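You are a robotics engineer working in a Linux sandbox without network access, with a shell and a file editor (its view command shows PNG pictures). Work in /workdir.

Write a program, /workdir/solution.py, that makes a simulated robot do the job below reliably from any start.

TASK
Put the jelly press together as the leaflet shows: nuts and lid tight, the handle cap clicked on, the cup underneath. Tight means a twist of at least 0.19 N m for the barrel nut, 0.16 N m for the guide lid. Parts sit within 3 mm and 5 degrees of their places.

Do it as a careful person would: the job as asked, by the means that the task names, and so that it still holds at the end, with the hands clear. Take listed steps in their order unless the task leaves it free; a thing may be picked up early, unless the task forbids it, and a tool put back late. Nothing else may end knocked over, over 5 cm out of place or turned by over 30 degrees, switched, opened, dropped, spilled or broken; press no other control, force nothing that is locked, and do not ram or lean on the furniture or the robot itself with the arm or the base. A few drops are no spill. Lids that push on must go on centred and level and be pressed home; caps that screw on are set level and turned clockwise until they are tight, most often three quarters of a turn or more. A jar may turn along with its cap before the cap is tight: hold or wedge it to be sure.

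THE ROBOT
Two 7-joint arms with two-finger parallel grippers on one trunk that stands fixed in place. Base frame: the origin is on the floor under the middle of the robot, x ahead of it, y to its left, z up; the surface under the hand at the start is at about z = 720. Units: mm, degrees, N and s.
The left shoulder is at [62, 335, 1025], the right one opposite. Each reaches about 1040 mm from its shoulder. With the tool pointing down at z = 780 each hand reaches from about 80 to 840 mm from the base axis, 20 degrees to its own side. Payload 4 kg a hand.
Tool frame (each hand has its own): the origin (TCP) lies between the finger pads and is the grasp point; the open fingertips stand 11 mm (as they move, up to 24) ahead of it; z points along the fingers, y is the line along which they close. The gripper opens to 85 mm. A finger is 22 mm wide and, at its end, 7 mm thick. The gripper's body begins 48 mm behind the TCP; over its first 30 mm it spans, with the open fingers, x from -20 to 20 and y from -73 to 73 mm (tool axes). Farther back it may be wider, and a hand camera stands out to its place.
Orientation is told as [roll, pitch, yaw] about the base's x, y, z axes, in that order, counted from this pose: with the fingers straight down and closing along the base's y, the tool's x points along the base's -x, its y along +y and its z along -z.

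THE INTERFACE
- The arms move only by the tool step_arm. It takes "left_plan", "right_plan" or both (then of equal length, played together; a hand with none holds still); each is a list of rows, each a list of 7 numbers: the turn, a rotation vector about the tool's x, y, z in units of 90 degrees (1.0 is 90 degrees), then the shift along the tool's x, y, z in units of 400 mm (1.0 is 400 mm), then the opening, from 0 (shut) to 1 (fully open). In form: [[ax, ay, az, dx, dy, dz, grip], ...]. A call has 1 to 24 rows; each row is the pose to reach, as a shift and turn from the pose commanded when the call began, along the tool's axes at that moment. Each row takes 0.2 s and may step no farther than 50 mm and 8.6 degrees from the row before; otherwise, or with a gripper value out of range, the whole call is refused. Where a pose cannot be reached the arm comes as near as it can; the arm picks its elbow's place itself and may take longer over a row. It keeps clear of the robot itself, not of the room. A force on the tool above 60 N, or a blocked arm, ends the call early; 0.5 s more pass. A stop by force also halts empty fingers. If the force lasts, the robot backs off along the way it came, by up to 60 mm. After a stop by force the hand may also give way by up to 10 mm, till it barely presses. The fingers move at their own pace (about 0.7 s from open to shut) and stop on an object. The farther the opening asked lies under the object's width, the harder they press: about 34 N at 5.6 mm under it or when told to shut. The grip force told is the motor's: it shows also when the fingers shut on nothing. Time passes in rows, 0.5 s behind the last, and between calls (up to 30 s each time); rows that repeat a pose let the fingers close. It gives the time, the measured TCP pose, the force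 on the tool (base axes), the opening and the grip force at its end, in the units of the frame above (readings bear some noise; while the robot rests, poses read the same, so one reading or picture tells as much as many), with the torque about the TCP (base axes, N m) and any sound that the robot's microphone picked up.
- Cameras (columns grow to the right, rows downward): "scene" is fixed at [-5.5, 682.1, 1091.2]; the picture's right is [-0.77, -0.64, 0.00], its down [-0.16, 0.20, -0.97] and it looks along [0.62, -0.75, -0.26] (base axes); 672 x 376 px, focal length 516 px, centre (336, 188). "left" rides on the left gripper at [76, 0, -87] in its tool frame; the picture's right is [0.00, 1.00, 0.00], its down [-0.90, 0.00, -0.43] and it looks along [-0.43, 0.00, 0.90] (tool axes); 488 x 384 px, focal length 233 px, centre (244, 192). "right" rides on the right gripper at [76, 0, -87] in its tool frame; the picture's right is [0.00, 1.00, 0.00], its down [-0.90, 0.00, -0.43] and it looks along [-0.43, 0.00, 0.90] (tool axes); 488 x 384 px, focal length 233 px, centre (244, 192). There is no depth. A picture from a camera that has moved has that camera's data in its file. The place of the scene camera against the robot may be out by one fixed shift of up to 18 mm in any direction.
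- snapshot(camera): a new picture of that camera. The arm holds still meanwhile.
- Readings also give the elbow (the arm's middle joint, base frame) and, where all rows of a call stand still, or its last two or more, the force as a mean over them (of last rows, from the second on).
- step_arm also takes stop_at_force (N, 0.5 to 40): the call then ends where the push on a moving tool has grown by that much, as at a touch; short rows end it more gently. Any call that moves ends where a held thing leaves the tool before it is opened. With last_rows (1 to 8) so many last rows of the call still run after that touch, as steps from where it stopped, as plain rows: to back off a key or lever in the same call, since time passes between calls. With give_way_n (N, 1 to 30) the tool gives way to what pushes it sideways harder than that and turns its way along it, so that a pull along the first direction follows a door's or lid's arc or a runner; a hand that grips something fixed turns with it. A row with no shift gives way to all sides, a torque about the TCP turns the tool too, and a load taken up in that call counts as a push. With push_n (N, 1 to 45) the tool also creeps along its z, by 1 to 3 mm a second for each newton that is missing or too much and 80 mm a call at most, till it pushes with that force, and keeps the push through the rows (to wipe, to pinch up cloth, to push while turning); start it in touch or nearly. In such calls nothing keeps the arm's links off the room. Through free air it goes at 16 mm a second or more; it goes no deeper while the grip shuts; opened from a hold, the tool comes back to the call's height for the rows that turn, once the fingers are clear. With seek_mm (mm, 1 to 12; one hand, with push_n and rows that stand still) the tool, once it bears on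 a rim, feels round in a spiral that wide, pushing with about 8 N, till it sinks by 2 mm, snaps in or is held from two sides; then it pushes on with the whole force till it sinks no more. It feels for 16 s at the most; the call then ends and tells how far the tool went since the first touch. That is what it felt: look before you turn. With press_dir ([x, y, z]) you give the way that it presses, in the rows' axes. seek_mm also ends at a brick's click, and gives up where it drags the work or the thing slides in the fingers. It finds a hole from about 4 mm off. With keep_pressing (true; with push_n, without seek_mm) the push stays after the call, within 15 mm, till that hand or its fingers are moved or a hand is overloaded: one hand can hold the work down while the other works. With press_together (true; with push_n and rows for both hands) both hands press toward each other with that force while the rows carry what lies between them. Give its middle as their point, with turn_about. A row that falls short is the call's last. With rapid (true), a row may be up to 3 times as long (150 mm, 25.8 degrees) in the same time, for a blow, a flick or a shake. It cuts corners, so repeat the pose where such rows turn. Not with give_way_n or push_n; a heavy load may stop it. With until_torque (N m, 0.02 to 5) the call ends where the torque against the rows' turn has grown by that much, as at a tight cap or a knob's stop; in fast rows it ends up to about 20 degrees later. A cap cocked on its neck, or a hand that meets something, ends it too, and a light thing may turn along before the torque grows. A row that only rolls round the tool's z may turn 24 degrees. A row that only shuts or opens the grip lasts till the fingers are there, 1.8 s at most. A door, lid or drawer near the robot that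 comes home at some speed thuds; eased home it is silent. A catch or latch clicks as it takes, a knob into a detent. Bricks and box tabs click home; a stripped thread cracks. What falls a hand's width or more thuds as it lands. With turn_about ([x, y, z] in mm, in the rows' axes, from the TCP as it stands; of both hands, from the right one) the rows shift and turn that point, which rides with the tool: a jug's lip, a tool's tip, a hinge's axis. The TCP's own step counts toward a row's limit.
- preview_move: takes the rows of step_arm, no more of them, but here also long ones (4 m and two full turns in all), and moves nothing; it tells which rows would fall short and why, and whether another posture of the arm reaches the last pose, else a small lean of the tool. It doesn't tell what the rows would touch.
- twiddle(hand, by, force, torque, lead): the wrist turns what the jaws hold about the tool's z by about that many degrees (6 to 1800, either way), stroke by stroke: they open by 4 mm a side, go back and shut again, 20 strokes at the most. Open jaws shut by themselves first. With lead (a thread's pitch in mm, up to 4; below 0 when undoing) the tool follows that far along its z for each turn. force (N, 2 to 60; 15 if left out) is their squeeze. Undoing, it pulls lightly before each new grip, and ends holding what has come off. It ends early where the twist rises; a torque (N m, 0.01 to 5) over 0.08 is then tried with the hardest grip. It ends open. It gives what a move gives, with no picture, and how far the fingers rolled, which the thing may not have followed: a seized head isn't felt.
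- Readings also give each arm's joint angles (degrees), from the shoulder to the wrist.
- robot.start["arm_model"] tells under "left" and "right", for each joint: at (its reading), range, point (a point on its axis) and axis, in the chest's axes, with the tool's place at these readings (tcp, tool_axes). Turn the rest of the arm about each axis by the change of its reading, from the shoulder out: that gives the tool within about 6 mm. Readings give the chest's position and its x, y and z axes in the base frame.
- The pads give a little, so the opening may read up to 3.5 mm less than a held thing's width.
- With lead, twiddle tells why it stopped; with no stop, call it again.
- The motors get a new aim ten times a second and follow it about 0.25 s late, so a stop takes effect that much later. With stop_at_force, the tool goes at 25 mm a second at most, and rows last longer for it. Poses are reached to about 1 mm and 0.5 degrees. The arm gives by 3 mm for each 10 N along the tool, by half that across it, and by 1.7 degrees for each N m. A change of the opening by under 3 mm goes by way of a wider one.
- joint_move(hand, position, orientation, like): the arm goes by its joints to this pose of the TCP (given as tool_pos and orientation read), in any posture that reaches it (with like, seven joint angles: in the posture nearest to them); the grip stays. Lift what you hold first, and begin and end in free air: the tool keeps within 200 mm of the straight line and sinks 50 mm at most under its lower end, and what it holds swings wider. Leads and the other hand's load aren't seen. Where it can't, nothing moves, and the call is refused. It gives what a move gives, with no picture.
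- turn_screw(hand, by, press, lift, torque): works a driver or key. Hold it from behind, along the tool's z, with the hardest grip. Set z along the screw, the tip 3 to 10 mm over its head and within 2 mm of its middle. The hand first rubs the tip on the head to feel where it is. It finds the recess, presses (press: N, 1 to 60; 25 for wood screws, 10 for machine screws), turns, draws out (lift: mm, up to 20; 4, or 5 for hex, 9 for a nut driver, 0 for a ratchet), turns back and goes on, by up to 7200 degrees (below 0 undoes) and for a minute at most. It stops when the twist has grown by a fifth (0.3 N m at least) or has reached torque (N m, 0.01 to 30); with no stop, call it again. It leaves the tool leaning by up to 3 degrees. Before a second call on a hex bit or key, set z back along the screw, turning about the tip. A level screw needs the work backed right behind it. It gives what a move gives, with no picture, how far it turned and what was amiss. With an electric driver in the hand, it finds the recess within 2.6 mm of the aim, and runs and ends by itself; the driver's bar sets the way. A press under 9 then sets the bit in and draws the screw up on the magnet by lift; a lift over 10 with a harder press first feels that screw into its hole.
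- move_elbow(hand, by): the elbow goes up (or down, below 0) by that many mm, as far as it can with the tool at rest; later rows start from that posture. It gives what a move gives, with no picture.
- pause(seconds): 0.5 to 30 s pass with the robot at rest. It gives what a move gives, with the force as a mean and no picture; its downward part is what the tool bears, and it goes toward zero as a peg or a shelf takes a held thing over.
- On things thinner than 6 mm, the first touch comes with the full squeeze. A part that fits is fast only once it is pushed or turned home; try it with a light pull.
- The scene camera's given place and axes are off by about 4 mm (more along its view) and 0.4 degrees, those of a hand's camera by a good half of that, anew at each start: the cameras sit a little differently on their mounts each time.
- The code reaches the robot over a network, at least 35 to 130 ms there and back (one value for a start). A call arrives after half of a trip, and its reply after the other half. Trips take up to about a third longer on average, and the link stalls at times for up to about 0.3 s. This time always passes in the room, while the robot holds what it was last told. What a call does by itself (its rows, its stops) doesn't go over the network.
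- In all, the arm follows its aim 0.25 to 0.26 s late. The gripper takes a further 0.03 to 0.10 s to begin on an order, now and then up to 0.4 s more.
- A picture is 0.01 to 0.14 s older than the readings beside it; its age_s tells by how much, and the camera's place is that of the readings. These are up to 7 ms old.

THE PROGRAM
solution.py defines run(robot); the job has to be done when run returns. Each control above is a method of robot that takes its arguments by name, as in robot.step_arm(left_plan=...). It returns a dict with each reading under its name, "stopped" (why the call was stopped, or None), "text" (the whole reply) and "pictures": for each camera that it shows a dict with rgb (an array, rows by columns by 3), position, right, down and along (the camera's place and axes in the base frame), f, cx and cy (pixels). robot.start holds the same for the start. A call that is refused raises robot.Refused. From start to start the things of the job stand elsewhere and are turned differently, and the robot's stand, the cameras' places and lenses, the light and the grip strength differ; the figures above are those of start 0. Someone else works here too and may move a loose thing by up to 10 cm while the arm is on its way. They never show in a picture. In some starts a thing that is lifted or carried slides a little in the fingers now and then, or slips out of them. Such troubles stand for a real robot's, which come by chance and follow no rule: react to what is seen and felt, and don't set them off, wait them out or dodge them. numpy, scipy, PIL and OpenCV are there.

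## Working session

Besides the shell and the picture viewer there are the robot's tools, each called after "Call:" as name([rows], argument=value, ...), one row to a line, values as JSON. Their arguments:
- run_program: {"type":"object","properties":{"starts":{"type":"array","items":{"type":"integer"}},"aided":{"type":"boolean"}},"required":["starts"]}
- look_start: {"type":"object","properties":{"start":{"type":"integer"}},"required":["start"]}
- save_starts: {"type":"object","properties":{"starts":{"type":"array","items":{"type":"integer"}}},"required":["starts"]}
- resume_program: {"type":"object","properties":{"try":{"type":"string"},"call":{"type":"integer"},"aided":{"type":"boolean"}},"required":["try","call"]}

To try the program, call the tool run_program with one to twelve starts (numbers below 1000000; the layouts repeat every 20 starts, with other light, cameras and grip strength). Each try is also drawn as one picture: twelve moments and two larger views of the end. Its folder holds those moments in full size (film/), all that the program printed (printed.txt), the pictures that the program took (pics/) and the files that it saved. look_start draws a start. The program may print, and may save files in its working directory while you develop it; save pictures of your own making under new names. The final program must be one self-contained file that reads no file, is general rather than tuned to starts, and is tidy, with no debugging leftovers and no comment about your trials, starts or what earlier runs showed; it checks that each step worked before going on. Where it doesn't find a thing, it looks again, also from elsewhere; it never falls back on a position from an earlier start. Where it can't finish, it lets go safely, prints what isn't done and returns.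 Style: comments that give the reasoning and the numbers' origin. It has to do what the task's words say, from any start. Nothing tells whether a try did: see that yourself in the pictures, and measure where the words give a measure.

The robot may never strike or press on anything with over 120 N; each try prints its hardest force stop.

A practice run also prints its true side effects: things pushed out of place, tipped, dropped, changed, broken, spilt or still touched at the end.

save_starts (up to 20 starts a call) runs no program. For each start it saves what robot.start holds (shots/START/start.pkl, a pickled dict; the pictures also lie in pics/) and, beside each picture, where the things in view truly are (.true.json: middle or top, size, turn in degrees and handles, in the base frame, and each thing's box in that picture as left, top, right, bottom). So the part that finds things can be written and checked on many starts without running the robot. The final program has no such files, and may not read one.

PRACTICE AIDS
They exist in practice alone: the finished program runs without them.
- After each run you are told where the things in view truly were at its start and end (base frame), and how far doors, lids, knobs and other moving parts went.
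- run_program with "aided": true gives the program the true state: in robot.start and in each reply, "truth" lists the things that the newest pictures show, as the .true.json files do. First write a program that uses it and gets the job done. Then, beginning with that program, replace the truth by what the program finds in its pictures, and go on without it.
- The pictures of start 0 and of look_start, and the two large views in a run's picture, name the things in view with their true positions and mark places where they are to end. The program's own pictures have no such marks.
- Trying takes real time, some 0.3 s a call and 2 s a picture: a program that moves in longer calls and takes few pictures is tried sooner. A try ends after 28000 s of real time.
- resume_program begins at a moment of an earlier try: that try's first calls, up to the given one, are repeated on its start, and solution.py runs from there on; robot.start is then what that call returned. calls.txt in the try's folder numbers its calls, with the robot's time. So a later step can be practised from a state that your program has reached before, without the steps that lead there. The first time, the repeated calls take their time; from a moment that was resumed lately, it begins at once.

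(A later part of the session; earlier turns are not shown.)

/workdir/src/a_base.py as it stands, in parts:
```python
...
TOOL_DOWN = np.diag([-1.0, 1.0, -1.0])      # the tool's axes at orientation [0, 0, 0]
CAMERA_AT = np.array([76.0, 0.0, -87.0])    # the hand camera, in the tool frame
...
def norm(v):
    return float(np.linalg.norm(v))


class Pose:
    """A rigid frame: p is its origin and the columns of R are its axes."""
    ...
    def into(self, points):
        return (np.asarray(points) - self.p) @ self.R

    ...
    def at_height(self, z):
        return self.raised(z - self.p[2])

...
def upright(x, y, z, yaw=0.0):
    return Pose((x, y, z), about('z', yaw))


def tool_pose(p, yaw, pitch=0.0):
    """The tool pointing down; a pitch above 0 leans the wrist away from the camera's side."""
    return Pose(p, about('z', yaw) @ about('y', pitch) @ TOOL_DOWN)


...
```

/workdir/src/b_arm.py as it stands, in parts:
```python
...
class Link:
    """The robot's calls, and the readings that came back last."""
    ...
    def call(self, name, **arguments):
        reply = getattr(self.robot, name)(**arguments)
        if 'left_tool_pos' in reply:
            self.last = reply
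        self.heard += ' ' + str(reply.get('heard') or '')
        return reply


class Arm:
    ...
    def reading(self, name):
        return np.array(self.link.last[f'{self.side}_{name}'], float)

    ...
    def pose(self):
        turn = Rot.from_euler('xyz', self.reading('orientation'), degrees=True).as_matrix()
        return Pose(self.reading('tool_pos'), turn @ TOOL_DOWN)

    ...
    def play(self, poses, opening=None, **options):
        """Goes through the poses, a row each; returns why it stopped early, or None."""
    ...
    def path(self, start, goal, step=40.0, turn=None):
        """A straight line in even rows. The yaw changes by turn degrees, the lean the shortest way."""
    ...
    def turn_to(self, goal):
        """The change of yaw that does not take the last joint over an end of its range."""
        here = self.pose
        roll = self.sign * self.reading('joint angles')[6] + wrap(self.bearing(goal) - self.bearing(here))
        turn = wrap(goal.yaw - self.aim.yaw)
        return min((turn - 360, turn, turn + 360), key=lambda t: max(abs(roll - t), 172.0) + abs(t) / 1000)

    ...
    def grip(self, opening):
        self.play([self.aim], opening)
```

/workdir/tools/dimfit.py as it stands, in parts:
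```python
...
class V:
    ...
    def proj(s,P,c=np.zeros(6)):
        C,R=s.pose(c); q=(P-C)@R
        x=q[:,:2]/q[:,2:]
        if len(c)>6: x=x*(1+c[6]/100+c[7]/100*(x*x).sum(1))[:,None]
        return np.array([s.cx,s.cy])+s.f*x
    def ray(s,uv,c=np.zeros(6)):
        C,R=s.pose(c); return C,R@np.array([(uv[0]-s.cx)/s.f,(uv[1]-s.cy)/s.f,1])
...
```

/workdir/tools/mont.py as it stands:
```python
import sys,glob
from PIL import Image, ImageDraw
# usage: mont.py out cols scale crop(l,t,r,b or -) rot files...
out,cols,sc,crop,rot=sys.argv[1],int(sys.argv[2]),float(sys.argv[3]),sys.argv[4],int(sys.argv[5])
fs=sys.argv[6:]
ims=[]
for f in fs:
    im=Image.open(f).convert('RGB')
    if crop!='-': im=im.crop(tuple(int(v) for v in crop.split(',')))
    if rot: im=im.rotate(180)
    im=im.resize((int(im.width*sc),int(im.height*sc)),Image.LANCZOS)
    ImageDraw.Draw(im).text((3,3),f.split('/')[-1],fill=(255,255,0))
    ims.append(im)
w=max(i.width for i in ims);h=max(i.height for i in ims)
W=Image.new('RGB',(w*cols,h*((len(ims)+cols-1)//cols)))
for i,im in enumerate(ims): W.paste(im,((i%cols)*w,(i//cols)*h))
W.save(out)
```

View /workdir/view/a.png

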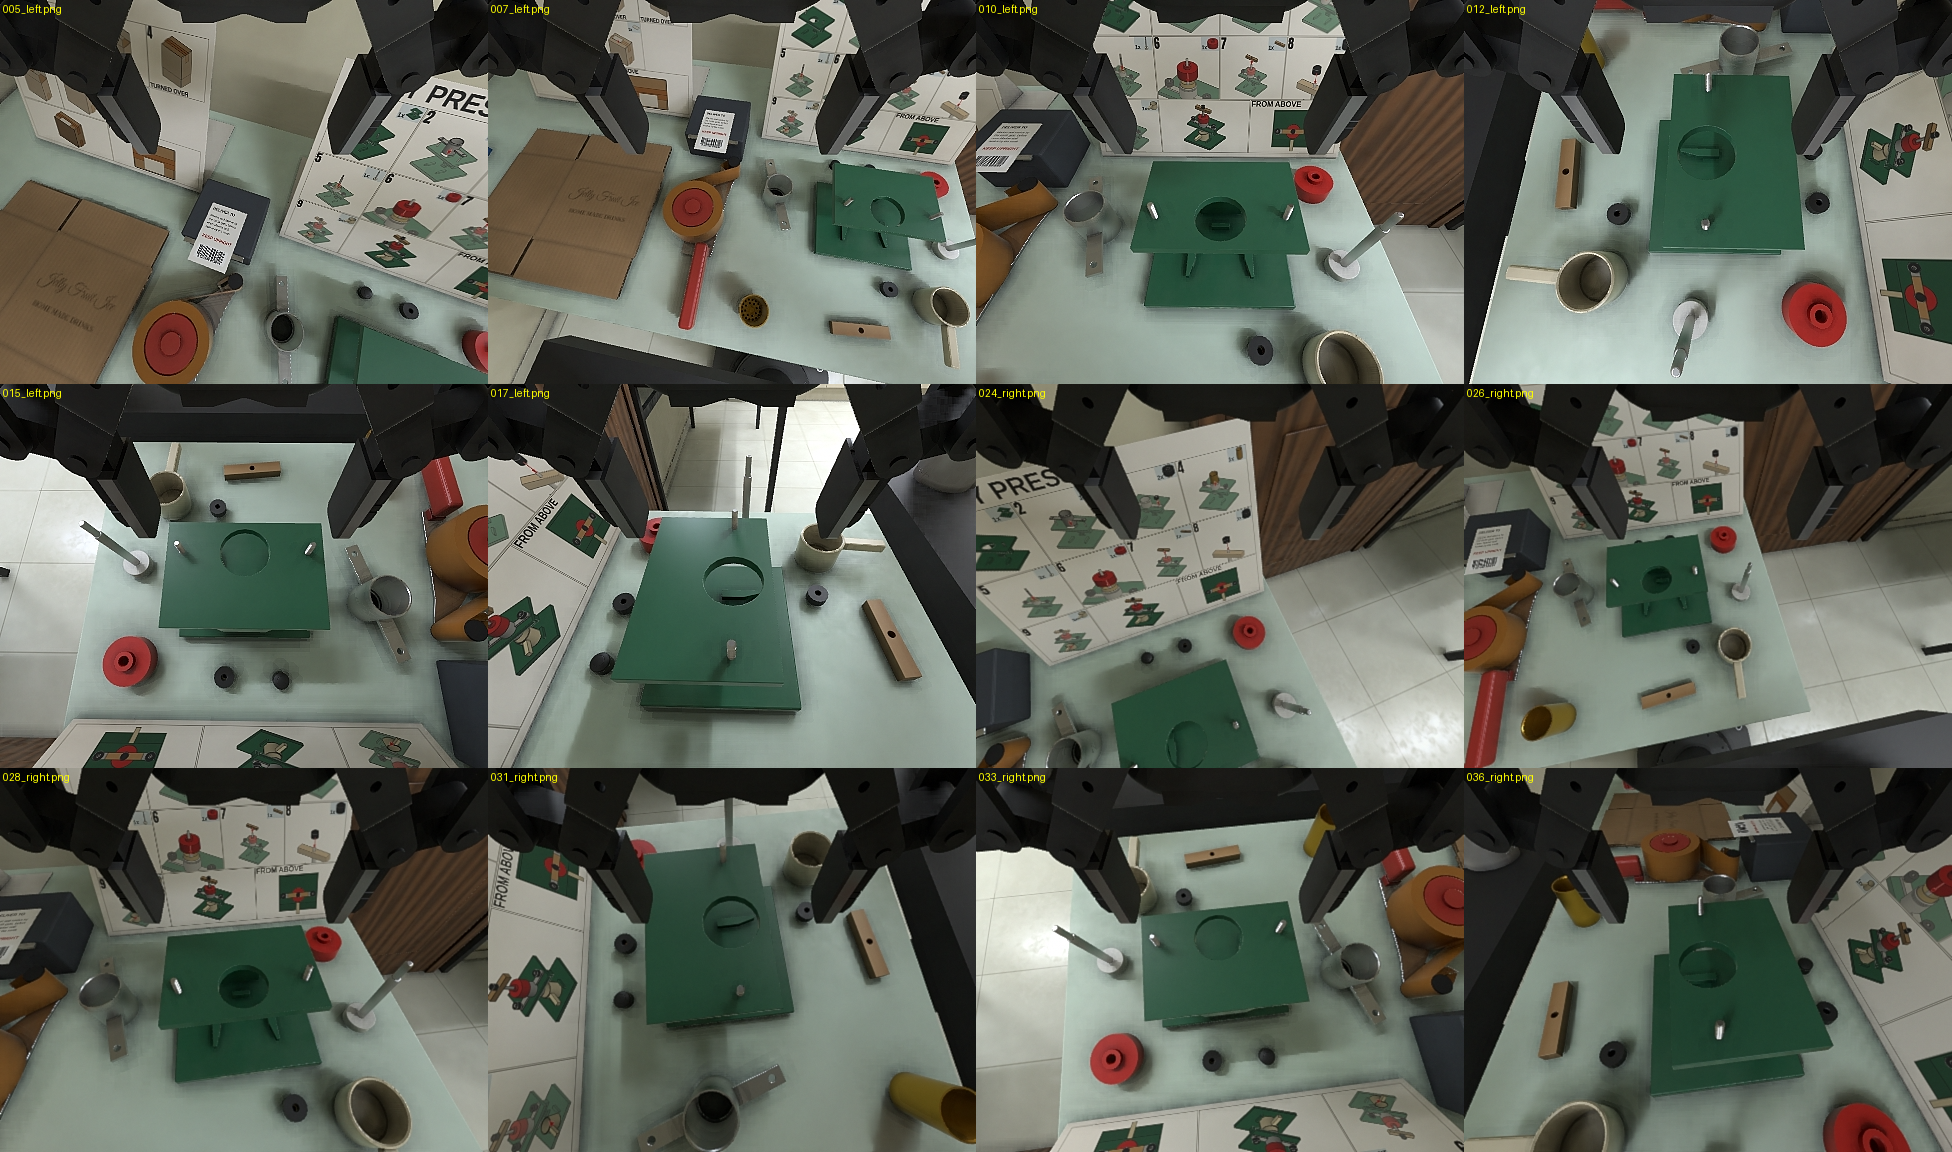

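View /workdir/view/b.png

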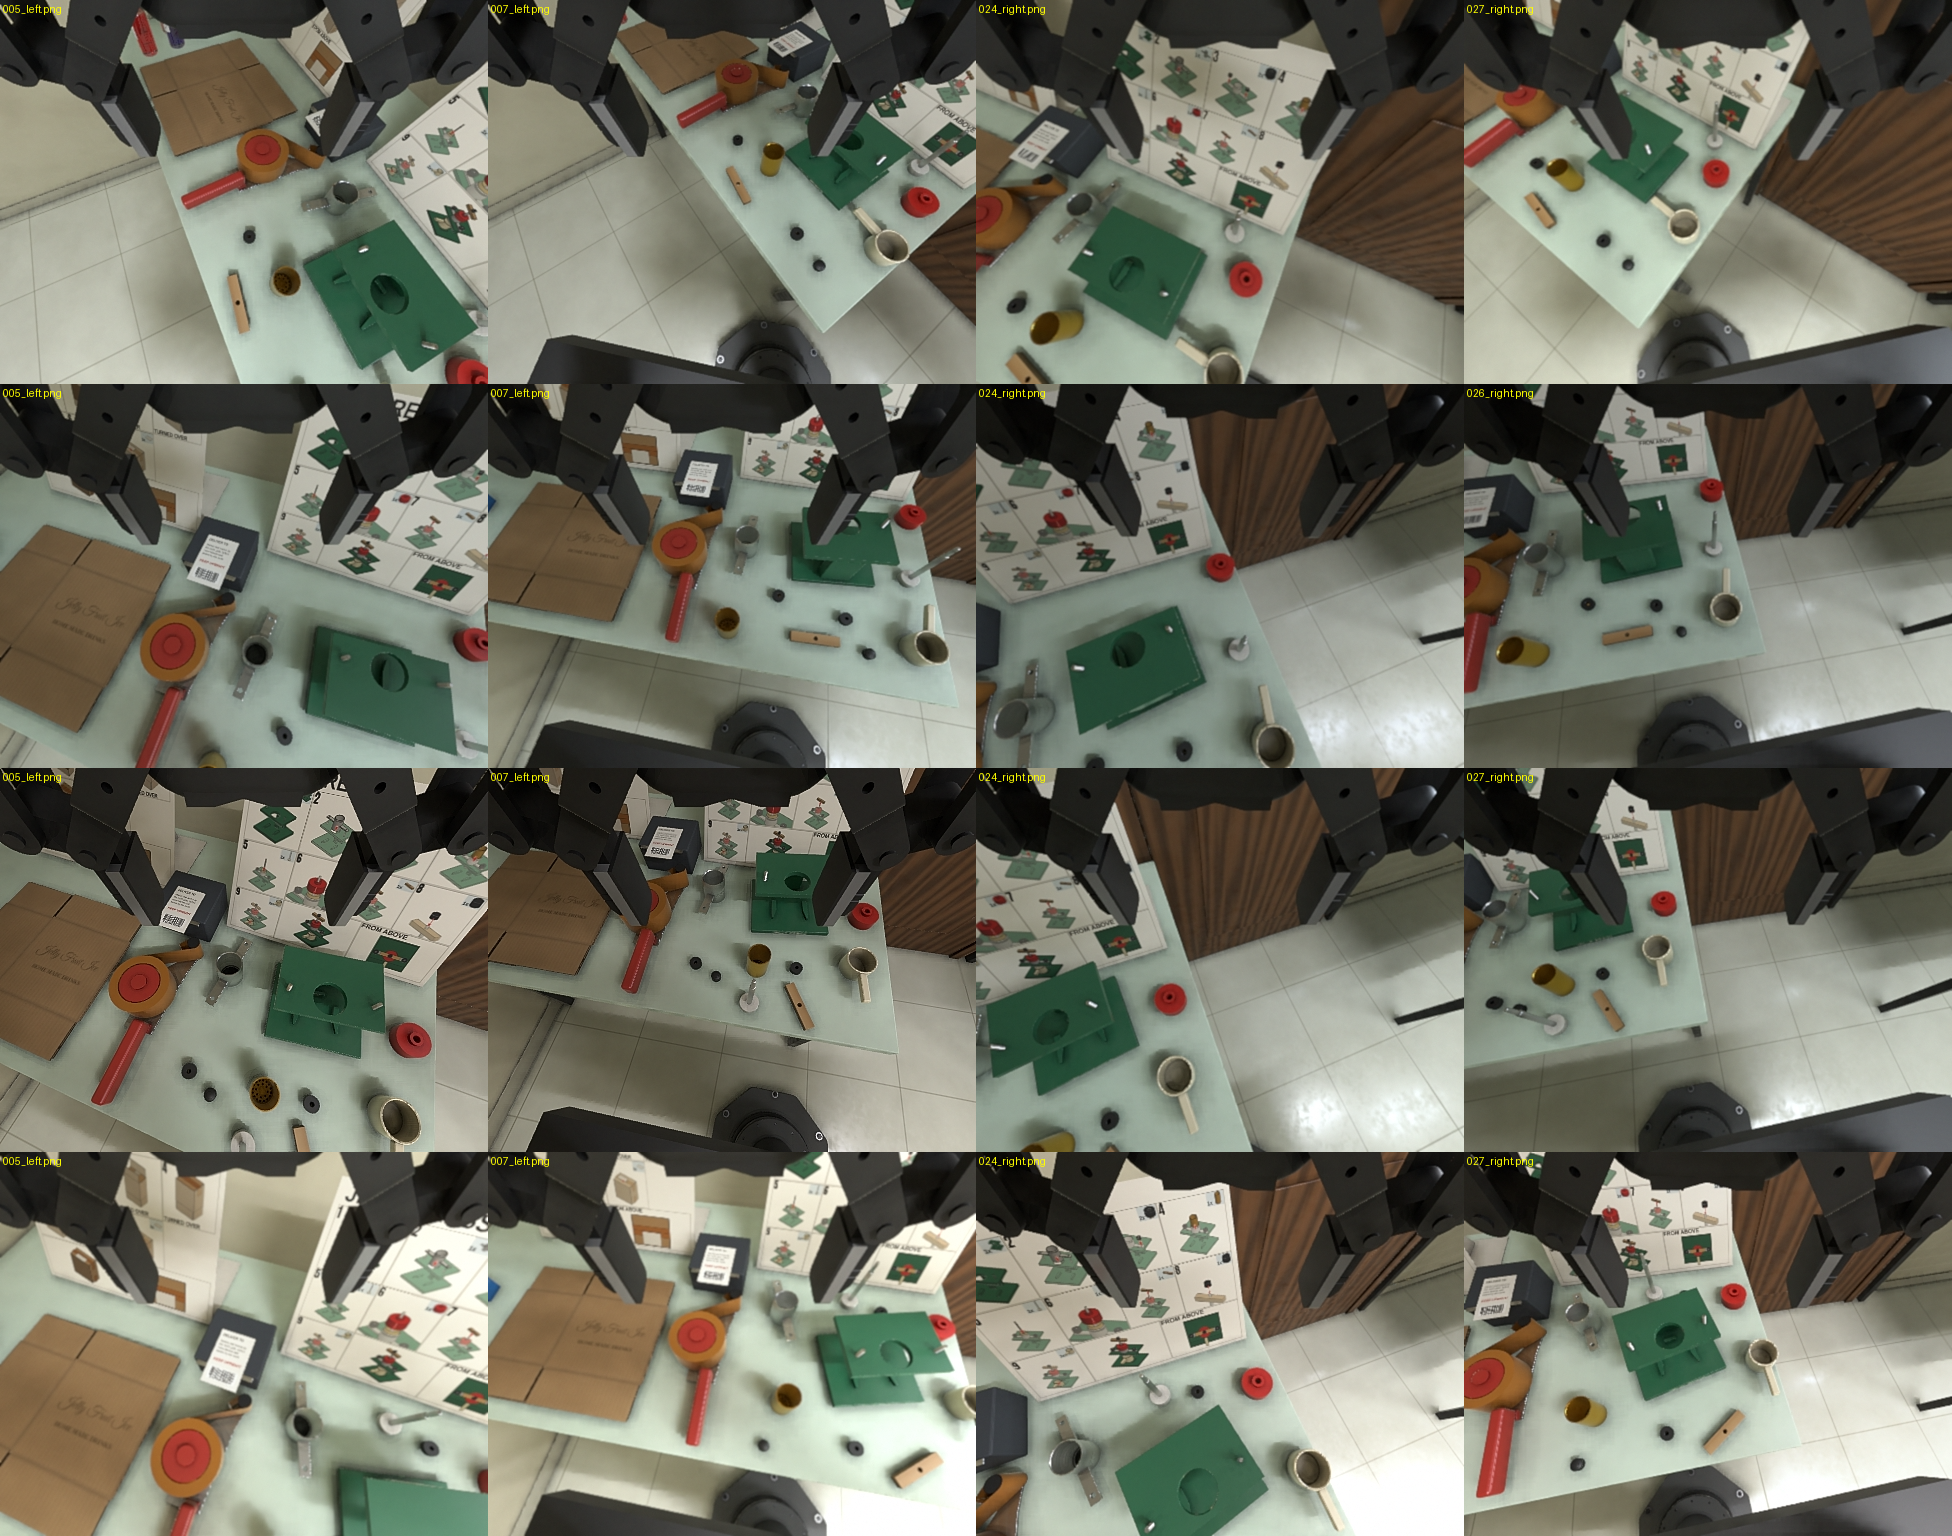

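```bash
cd /workdir; cat > src/x_hand.py <<'E'
def run(robot):
    link = Link(robot); L = Arm(link, 'left'); A = Arm(link, 'right')
    def go(a, g, op=85):
        s = a.play(a.path(a.aim, g, 45, a.turn_to(g)), op); print(a.side, a.pose.p, a.reading('orientation'), a.width, s)
    def snap(a): link.call('snapshot', camera=a.side)
    go(L, tool_pose((450, 230, 950), 90))
    R = tool_pose((0, 0, 0), 90, -55).R
    look = R @ np.array([-0.43, 0, 0.9025]) - 0.15 * (R @ np.array([-0.9025, 0, -0.43])); look /= norm(look)
    go(A, tool_pose(np.array([450, 230, 1040]) - look * 330 - R @ CAMERA_AT, 90, -55))
    for yaw, op in ((90, 85), (90, 50), (90, 20), (180, 85), (180, 20), (-90, 35)):
        go(L, tool_pose((450, 230, 950), yaw), op); L.grip(op); print(L.width); snap(A)
    go(L, tool_pose((330, 420, 1080), -90))
    for yaw, pitch, d in ((0, -40, 190), (-35, -35, 190)):
        R = tool_pose((0, 0, 0), yaw, pitch).R
        look = R @ np.array([-0.43, 0, 0.9025]) - 0.15 * (R @ np.array([-0.9025, 0, -0.43])); look /= norm(look)
        g = tool_pose(np.array([440, 18, 745]) - look * d - R @ CAMERA_AT, yaw, pitch)
        go(A, g.at_height(950)); go(A, g); snap(A); go(A, g.at_height(950))
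E
cat src/a_base.py src/b_arm.py src/x_hand.py > solution.py; python -c "import solution"
```

```text
(no output)
```

Call:
run_program(starts=[4])

```text
start 4: the program ran to its end; ended at 35 s after 29 calls; force stops 0; side effects: none; picture: runs/012_start4/film.png
truly, at the start (base frame, mm): press stand middle [450.0, 18.0, 779.0], turned -90.0 degrees; catch cup middle [282.0, -120.0, 741.0], turned 91.0 degrees; press barrel middle [489.0, 183.0, 750.0], turned 177.0 degrees; pierced basket middle [278.0, 202.0, 753.0], turned 161.0 degrees; plunger middle [449.0, -110.0, 784.0], turned -29.0 degrees; handle bar middle [289.0, 99.0, 727.0], turned -53.0 degrees; barrel nut middle [257.0, 14.0, 728.0], turned 165.0 degrees; barrel nut middle [302.0, 18.0, 728.0], turned -75.0 degrees; guide lid middle [579.0, -114.0, 736.0], turned 0.0 degrees; handle cap middle [205.0, 31.0, 728.0], turned 53.0 degrees; address label middle [568.0, 326.0, 795.0], turned -90.0 degrees; red tape gun middle [372.0, 323.0, 749.0], turned 2.0 degrees; label feeder middle [601.0, 326.0, 757.0], turned -90.0 degrees; leaflet middle [733.0, 27.0, 853.0], turned -89.0 degrees
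truly, at the end (base frame, mm): press stand middle [450.0, 18.0, 779.0], turned -90.0 degrees; catch cup middle [282.0, -120.0, 741.0], turned 91.0 degrees; press barrel middle [489.0, 183.0, 750.0], turned 177.0 degrees; pierced basket middle [278.0, 202.0, 753.0], turned 161.0 degrees; plunger middle [449.0, -110.0, 784.0], turned -29.0 degrees; handle bar middle [289.0, 99.0, 727.0], turned -53.0 degrees; barrel nut middle [257.0, 14.0, 728.0], turned 165.0 degrees; barrel nut middle [302.0, 18.0, 728.0], turned -75.0 degrees; guide lid middle [579.0, -114.0, 736.0], turned 0.0 degrees; handle cap middle [205.0, 31.0, 728.0], turned 53.0 degrees; leaflet middle [733.0, 27.0, 853.0], turned -89.0 degrees; red tape gun middle [372.0, 323.0, 749.0], turned 2.0 degrees; address label middle [568.0, 326.0, 795.0], turned -90.0 degrees; brown carton right bottom flap middle [276.0, 496.0, 724.0], turned to -0.0 degrees (shut 90.0, open 0.0); brown carton back bottom flap middle [272.0, 526.0, 731.0], turned to 0.0 degrees (shut 90.0, open 0.0); brown carton right wall middle [397.0, 496.0, 724.0], turned to 2.0 degrees (shut 90.0, open 0.0)
truly, parts that move: brown carton right wall turns from 90 (shut) to 0 (open) degrees: 2 at the start, 2 to 2 on the way, 2 at the end; brown carton right top flap turns from 90 (shut) to 0 (open) degrees: -0 at the start, -0 to -0 on the way, -0 at the end; brown carton back wall turns from 90 (shut) to 0 (open) degrees: 178 at the start, 178 to 178 on the way, 178 at the end; brown carton right bottom flap turns from 90 (shut) to 0 (open) degrees: -0 at the start, -0 to -0 on the way, -0 at the end; brown carton back bottom flap turns from 90 (shut) to 0 (open) degrees: 0 at the start, 0 to 0 on the way, 0 at the end
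left [449.9 229.2 950.1] [ 0.3  0.1 90.2] 85.2 None
right [ 434.7  -87.4 1116.4] [  -0.3  -23.8 -117.6] 85.2 the arm fell short
left [449.9 229.1 950.5] [ 0.2  0.1 90. ] 85.2 None
85.2
left [450.6 230.6 949.5] [-0.1 -0.1 90.1] 50.3 None
50.3
left [450.4 230.5 950.5] [-0.1 -0.1 90.1] 20.4 None
20.4
left [449.9 229.6 949.6] [ 2.000e-01 -1.000e-01 -1.799e+02] 85.2 None
85.2
left [450.3 230.3 949.6] [ -0.3   0.  179.9] 20.1 None
20.1
left [449.5 229.4 950. ] [  0.3   0.  -90.2] 34.8 None
34.8
left [ 327.1  422.3 1080.5] [  0.3  -0.1 -89.9] 85.0 None
right [394.6  17.2 950.4] [ -0.3 -40.4   0.5] 85.2 None
right [395.9  15.4 831.9] [ -0.3 -40.4   0.2] 85.2 None
right [394.   14.1 948.8] [ -0.2 -40.2   0.2] 85.2 None
right [410.5  42.9 950.2] [ -0.2 -34.6 -34.9] 85.2 None
right [410.6  44.1 842.2] [  2.  -35.4 -36. ] 86.6 None
right [410.2  36.8 942.7] [ -1.7 -34.5 -34.3] 85.1 None
```

```bash
cd /workdir; python - <<'E'
s=open('src/x_hand.py').read()
s=s.replace("    go(A, tool_pose(np.array([450, 230, 1040])","    go(A, tool_pose((450, -150, 1050), 90))\n    go(A, tool_pose(np.array([450, 230, 1040])")
s=s[:s.index("    go(L, tool_pose((330, 420")]
open('src/x_hand.py','w').write(s)
E
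cat src/a_base.py src/b_arm.py src/x_hand.py > solution.py; ls runs/012_start4/pics/*.png | tail -2; python - <<'E'
from PIL import Image
import numpy as np,glob
fs=sorted(glob.glob('/workdir/runs/012_start4/pics/*right.png'))[-2:]
W=Image.new('RGB',(1800,700))
for i,f in enumerate(fs):
    im=Image.open(f).convert('RGB').crop((124,70,364,257)).rotate(180).resize((900,700),Image.BICUBIC)
    W.paste(Image.fromarray((255*(np.array(im)/255.)**.6).astype('uint8')),(i*900,0))
W.save('/workdir/view/b.png')
E
```

```text
runs/012_start4/pics/029_right.png
runs/012_start4/pics/033_right.png
```

Call:
run_program(starts=[4])

```text
start 4: the program ran to its end; ended at 29 s after 22 calls; force stops 0; side effects: none; picture: runs/013_start4/film.png
truly, at the start (base frame, mm): press stand middle [450.0, 18.0, 779.0], turned -90.0 degrees; catch cup middle [282.0, -120.0, 741.0], turned 91.0 degrees; press barrel middle [489.0, 183.0, 750.0], turned 177.0 degrees; pierced basket middle [278.0, 202.0, 753.0], turned 161.0 degrees; plunger middle [449.0, -110.0, 784.0], turned -29.0 degrees; handle bar middle [289.0, 99.0, 727.0], turned -53.0 degrees; barrel nut middle [257.0, 14.0, 728.0], turned 165.0 degrees; barrel nut middle [302.0, 18.0, 728.0], turned -75.0 degrees; guide lid middle [579.0, -114.0, 736.0], turned 0.0 degrees; handle cap middle [205.0, 31.0, 728.0], turned 53.0 degrees; address label middle [568.0, 326.0, 795.0], turned -90.0 degrees; red tape gun middle [372.0, 323.0, 749.0], turned 2.0 degrees; label feeder middle [601.0, 326.0, 757.0], turned -90.0 degrees; leaflet middle [733.0, 27.0, 853.0], turned -89.0 degrees
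truly, at the end (base frame, mm): press stand middle [450.0, 18.0, 779.0], turned -90.0 degrees; catch cup middle [282.0, -120.0, 741.0], turned 91.0 degrees; press barrel middle [489.0, 183.0, 750.0], turned 177.0 degrees; pierced basket middle [278.0, 202.0, 753.0], turned 161.0 degrees; plunger middle [449.0, -110.0, 784.0], turned -29.0 degrees; handle bar middle [289.0, 99.0, 727.0], turned -53.0 degrees; barrel nut middle [257.0, 14.0, 728.0], turned 165.0 degrees; barrel nut middle [302.0, 18.0, 728.0], turned -75.0 degrees; guide lid middle [579.0, -114.0, 736.0], turned 0.0 degrees; handle cap middle [205.0, 31.0, 728.0], turned 53.0 degrees; address label middle [568.0, 326.0, 795.0], turned -90.0 degrees; red tape gun middle [372.0, 323.0, 749.0], turned 2.0 degrees; label feeder middle [601.0, 326.0, 757.0], turned -90.0 degrees; brown carton right wall middle [397.0, 496.0, 724.0], turned to 2.0 degrees (shut 90.0, open 0.0); brown carton right top flap middle [518.0, 496.0, 724.0], turned to -0.0 degrees (shut 90.0, open 0.0); brown carton back wall middle [397.0, 526.0, 731.0], turned to 178.0 degrees (shut 90.0, open 0.0)
truly, parts that move: brown carton right wall turns from 90 (shut) to 0 (open) degrees: 2 at the start, 2 to 2 on the way, 2 at the end; brown carton right top flap turns from 90 (shut) to 0 (open) degrees: -0 at the start, -0 to -0 on the way, -0 at the end; brown carton back wall turns from 90 (shut) to 0 (open) degrees: 178 at the start, 178 to 178 on the way, 178 at the end
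left [449.9 229.2 950.1] [ 0.3  0.1 90.2] 85.2 None
right [ 449.9 -149.7 1049.9] [-0.1  0.  90.1] 85.2 None
right [ 450.4   29.9 1156.5] [  0.1 -54.8  90.1] 85.2 None
left [450.7 230.1 950.2] [ 0.2  0.1 90.1] 85.2 None
85.2
left [450.7 230.2 949.9] [-0.1 -0.1 90.1] 50.6 None
50.6
left [450.6 230.2 949.9] [-0.1 -0.1 90.1] 20.4 None
20.4
left [449.3 230.1 951. ] [ 0.000e+00 -1.000e-01 -1.799e+02] 85.1 None
85.1
left [449.1 230.  949.7] [ 0.000e+00 -1.000e-01  1.799e+02] 20.0 None
19.5
left [448.9 229.5 949.2] [  0.4   0.1 -90. ] 34.7 None
34.7
```

```bash
cd /workdir; python tools/mont.py view/a.png 3 2 84,0,404,300 1 $(ls runs/013_start4/pics/*right.png | grep -v 000_)
```

```text
(no output)
```

View /workdir/view/a.png

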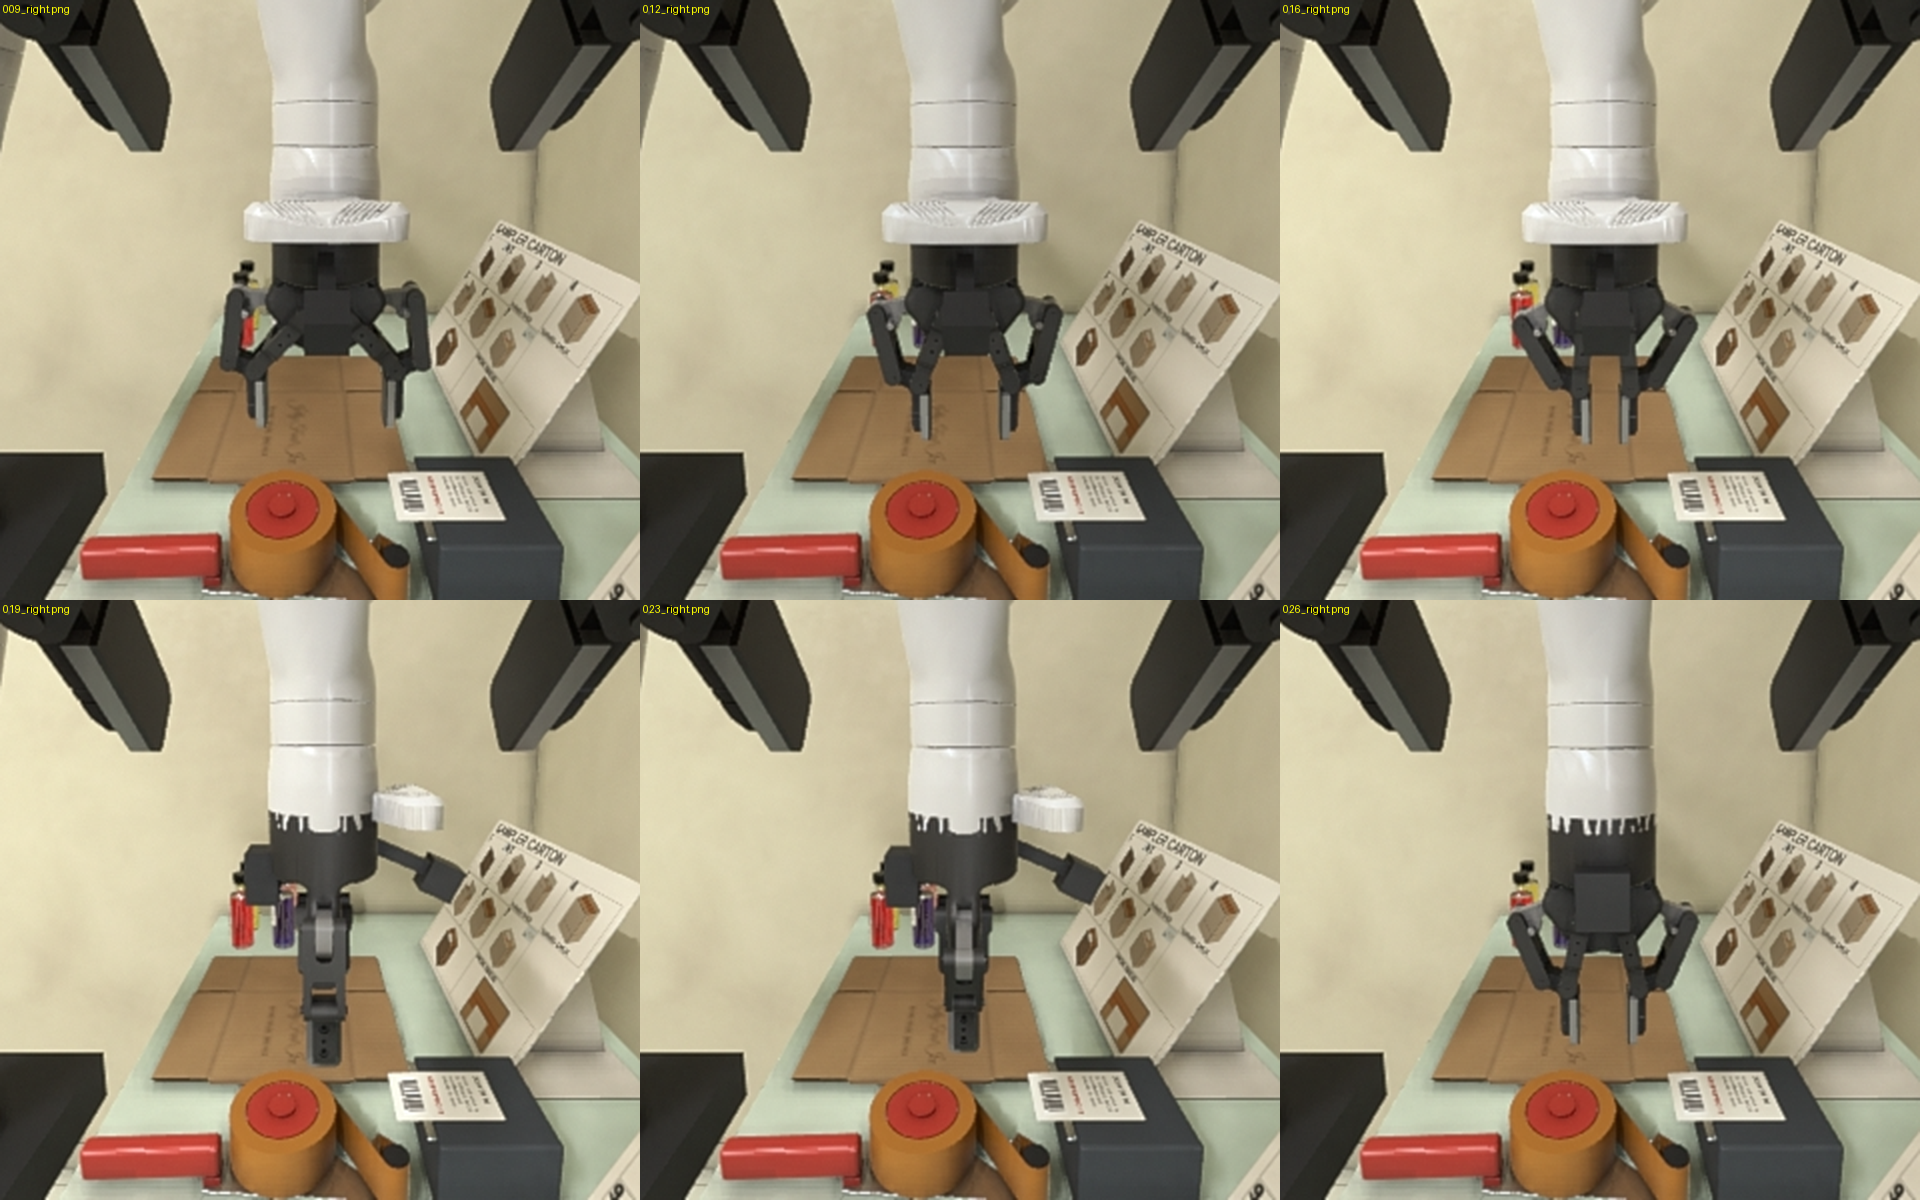

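View /workdir/view/b.png

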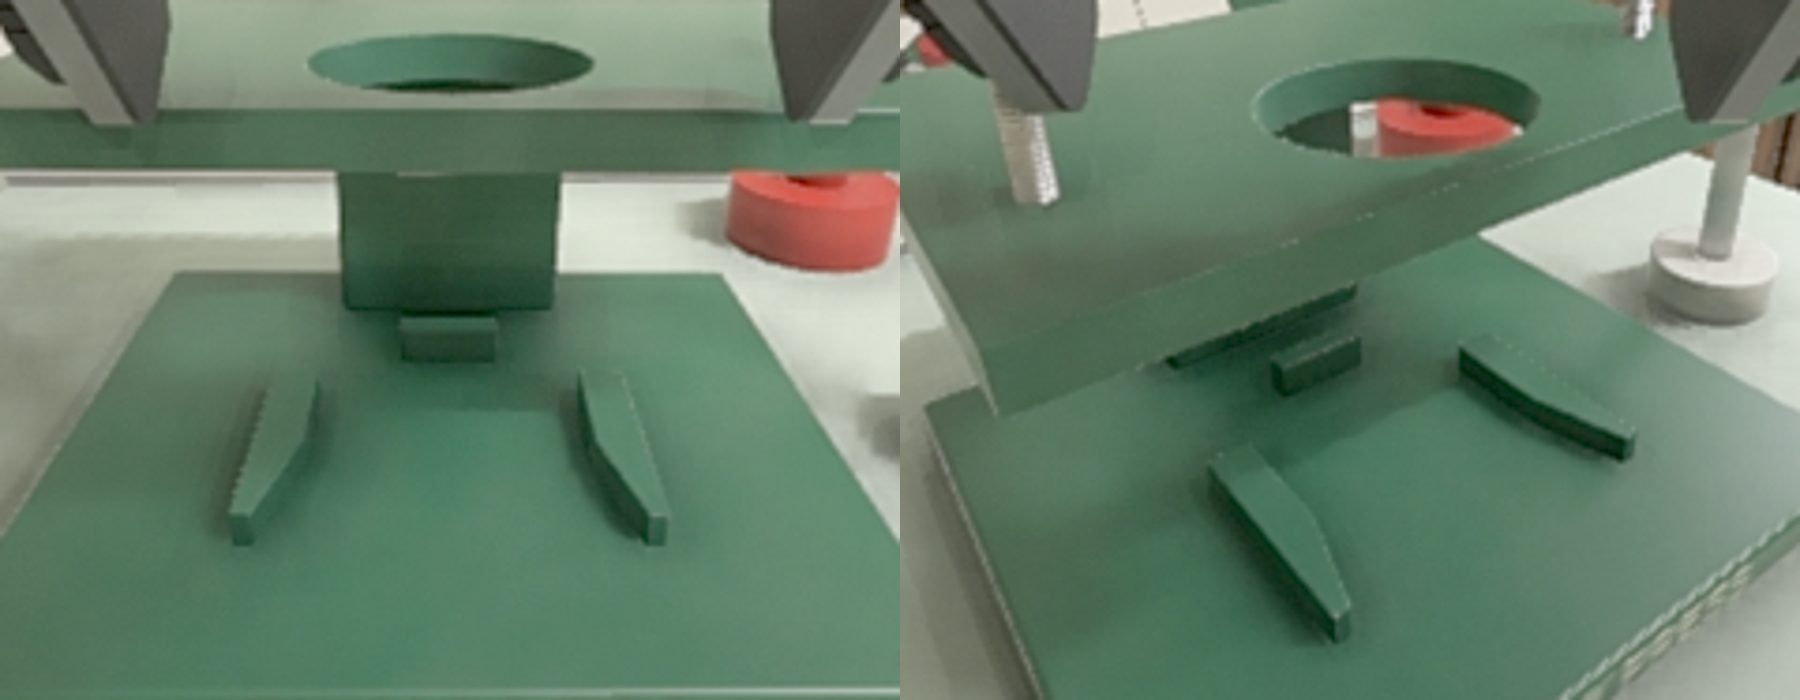

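```bash
cd /workdir; cat > /tmp/rect.py <<'E'
import sys; sys.path[:0]=['/workdir/tools','/workdir/src']
from dimfit import V
from a_base import *
from PIL import Image
out=[]
for f,p,yaw,ax in (('019',(449.3,230.1,951.),180,0),('009',(450.7,230.1,950.2),90,1),('016',(450.6,230.2,949.9),90,1),('026',(448.9,229.5,949.2),-90,1)):
    v=V(f'/workdir/runs/013_start4/pics/{f}_right.png'); T=tool_pose(p,yaw)
    sc=3.; a,z=np.meshgrid(np.arange(-80 if ax else -80,80 if ax else 115,1/sc),np.arange(-210,35,1/sc))
    P=np.zeros(a.shape+(3,));P[...,ax]=a;P[...,2]=z
    uv=v.proj(T.out(P.reshape(-1,3))).reshape(a.shape+(2,)).astype('f4')
    im=cv2.remap(v.rgb,uv[...,0],uv[...,1],cv2.INTER_CUBIC); im=(255*(im/255.)**.55).astype('u1').copy()
    for k in range(-200,120,20):
        x=int((k+80)*sc); cv2.line(im,(x,0),(x,im.shape[0]),(0,120,255),1); cv2.putText(im,str(k),(x+2,12),0,.4,(0,0,255))
        y=int((k+210)*sc); cv2.line(im,(0,y),(im.shape[1],y),(0,120,255),1); cv2.putText(im,str(k),(2,y-2),0,.4,(0,0,255))
    out.append(im)
Image.fromarray(np.hstack(out)).save('/workdir/view/a.png')
# rails: triangulate corners seen in the two low views (pixel positions read from the enlarged crops)
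A=V('/workdir/runs/012_start4/pics/029_right.png');B=V('/workdir/runs/012_start4/pics/033_right.png')
def px(x,y): return (363.5-(x+.5)/3.75,256.5-(y+.5)/3.743)
for n,a,b in (('railL tip top',(241,514),(1343-900,618)),('railL tip bot',(243,544),(1342-900,641)),('railR tip top',(656,514),(1630-900,437)),('railR tip bot',(655,544),(1627-900,459)),('stop top L',(402,318),(1283-900,366)),('stop bot L',(402,361),(1284-900,393)),('railR back in top',(579,372),(1460-900,346))):
    (C1,d1),(C2,d2)=A.ray(px(*a)),B.ray(px(*b)); t=np.linalg.lstsq(np.c_[d1,-d2],C2-C1,rcond=None)[0]
    print(n,upright(439.6,17.7,720,-90).into((C1+t[0]*d1+C2+t[1]*d2)/2).round(1))
E
python /tmp/rect.py
```

```text
railL tip top [-35.5 -35.5  19. ]
railL tip bot [-35.7 -35.1  11.9]
railR tip top [ 39.6 -35.8  19.9]
railR tip bot [ 40.3 -35.5  12.8]
stop top L [-9.4 27.3 24.2]
stop bot L [-9.1 29.1 12.5]
railR back in top [32.2 11.1 20.1]
```

View /workdir/view/a.png

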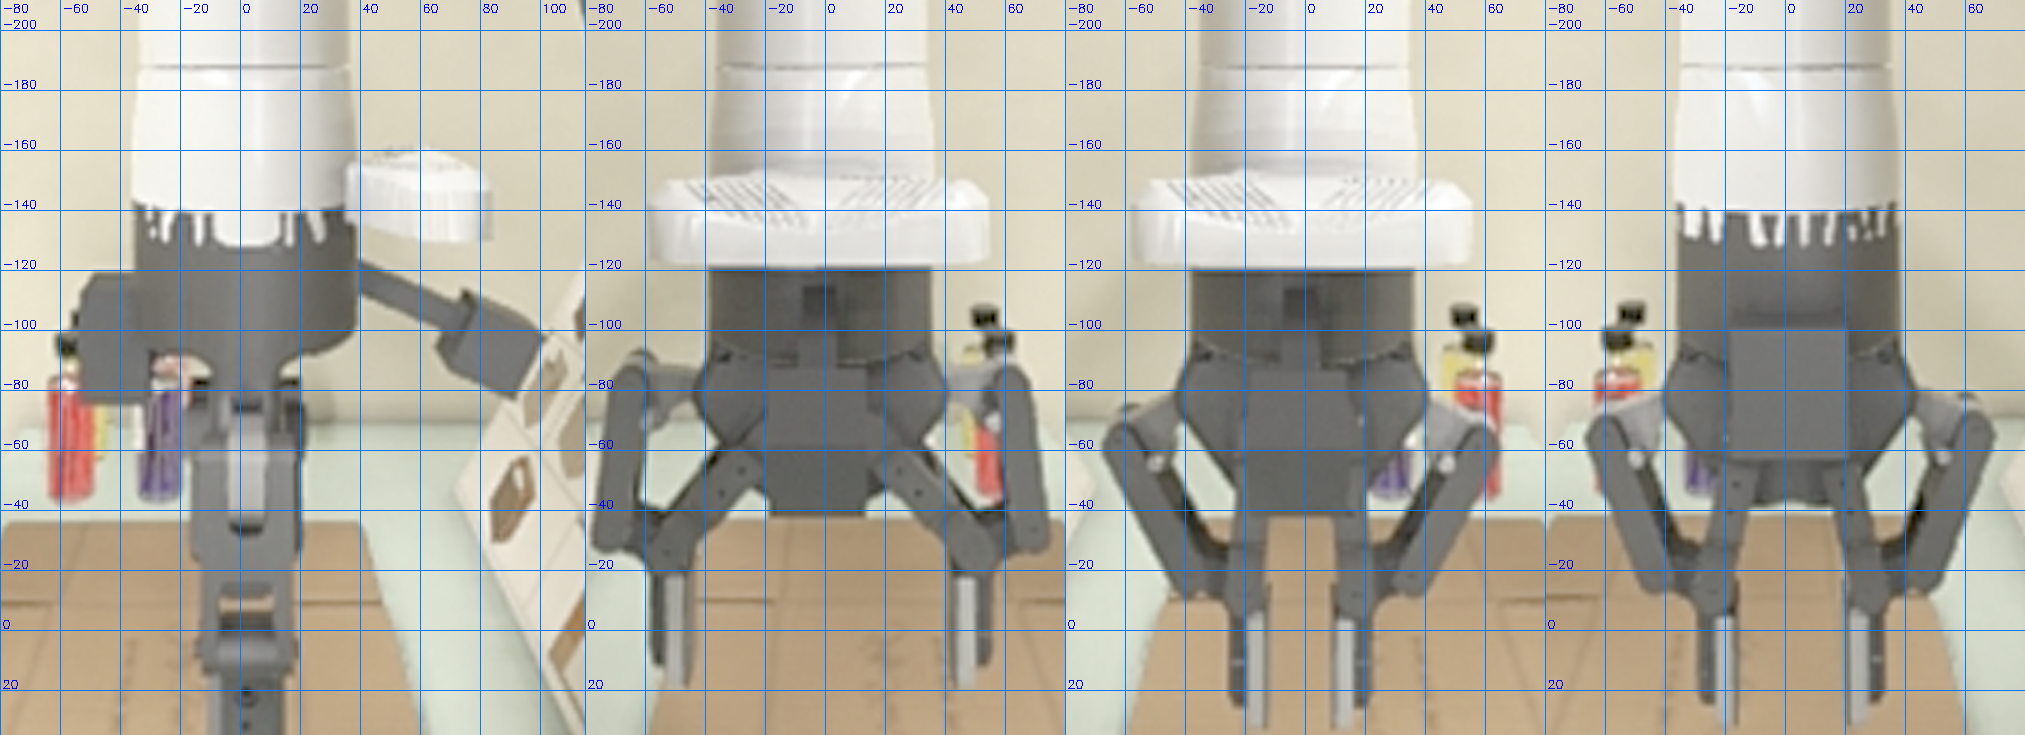

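```bash
cd /workdir
python - <<'E'
import sys,pickle; sys.path[:0]=['/workdir/src']
from a_base import *
for s in range(0,20,2):
    d=pickle.load(open(f'/workdir/shots/{s}/start.pkl','rb'))
    for side in('left','right'):
        T=Pose(d[side+'_tool_pos'],Rot.from_euler('xyz',d[side+'_orientation'],degrees=True).as_matrix()@TOOL_DOWN)
        p=d['pictures'][side]
        print(s,side,T.into(p['position']).round(1),(T.R.T@p['along']).round(3),round(p['f'],1),p['cx'],p['cy'],p['rgb'].shape,d['chest position'],end=' | ')
    print()
print({k:v for k,v in p.items() if k!='rgb'})
E
```

```text
0 left [ 75.   -0.2 -87.5] [-0.431 -0.     0.902] 232.6 244.0 192.0 (384, 488, 3) [0.1, -0.1, 1024.8] | 0 right [ 75.7  -0.8 -87.3] [-0.43  -0.     0.903] 232.6 244.0 192.0 (384, 488, 3) [0.1, -0.1, 1024.8] | 
2 left [ 76.5   0.2 -87.8] [-0.431 -0.     0.902] 232.6 244.0 192.0 (384, 488, 3) [0.1, 0.1, 1024.8] | 2 right [ 76.1   0.4 -87.1] [-0.43   0.     0.903] 232.6 244.0 192.0 (384, 488, 3) [0.1, 0.1, 1024.8] | 
4 left [ 76.1  -0.7 -87.6] [-0.431 -0.     0.902] 232.6 244.0 192.0 (384, 488, 3) [0.3, 0.1, 1024.8] | 4 right [ 76.1  -0.2 -87.2] [-0.431  0.     0.902] 232.6 244.0 192.0 (384, 488, 3) [0.3, 0.1, 1024.8] | 
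6 left [ 76.3  -0.5 -87.8] [-0.43   0.001  0.903] 232.6 244.0 192.0 (384, 488, 3) [0.1, 0.0, 1024.7] | 6 right [ 76.3   0.3 -87.2] [-0.429  0.001  0.903] 232.6 244.0 192.0 (384, 488, 3) [0.1, 0.0, 1024.7] | 
8 left [ 75.5   0.6 -87.6] [-0.43   0.001  0.903] 232.6 244.0 192.0 (384, 488, 3) [0.1, -0.1, 1024.6] | 8 right [ 75.3   0.1 -87.2] [-0.429  0.001  0.903] 232.6 244.0 192.0 (384, 488, 3) [0.1, -0.1, 1024.6] | 
10 left [ 76.   -0.6 -87.4] [-0.431  0.     0.902] 232.6 244.0 192.0 (384, 488, 3) [-0.0, 0.1, 1024.7] | 10 right [ 76.2  -0.2 -86.9] [-0.431  0.     0.902] 232.6 244.0 192.0 (384, 488, 3) [-0.0, 0.1, 1024.7] | 
12 left [ 75.1  -0.5 -87.7] [-0.43  -0.     0.903] 232.6 244.0 192.0 (384, 488, 3) [-0.1, 0.1, 1024.8] | 12 right [ 75.9  -0.8 -87.2] [-0.429 -0.001  0.903] 232.6 244.0 192.0 (384, 488, 3) [-0.1, 0.1, 1024.8] | 
14 left [ 75.2  -0.4 -87.4] [-0.431  0.     0.902] 232.6 244.0 192.0 (384, 488, 3) [0.0, -0.2, 1025.0] | 14 right [ 75.3  -0.6 -87.3] [-0.431  0.001  0.903] 232.6 244.0 192.0 (384, 488, 3) [0.0, -0.2, 1025.0] | 
16 left [ 75.5  -0.6 -87.6] [-0.431 -0.001  0.902] 232.6 244.0 192.0 (384, 488, 3) [0.1, -0.1, 1024.9] | 16 right [ 76.3  -0.4 -87.1] [-0.431 -0.001  0.902] 232.6 244.0 192.0 (384, 488, 3) [0.1, -0.1, 1024.9] | 
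18 left [ 75.3   0.7 -87.5] [-0.429  0.001  0.903] 232.6 244.0 192.0 (384, 488, 3) [-0.2, -0.0, 1024.7] | 18 right [ 75.    0.  -87.3] [-0.428  0.001  0.904] 232.6 244.0 192.0 (384, 488, 3) [-0.2, -0.0, 1024.7] | 
{'position': array([ 417.2, -230.7, 1104.1]), 'right': array([9.0e-04, 1.0e+00, 1.2e-03]), 'down': array([ 0.903 , -0.0014,  0.4296]), 'along': array([ 4.296e-01,  7.000e-04, -9.030e-01]), 'f': 232.6, 'cx': 244.0, 'cy': 192.0, 'age_s': 0.039}
```

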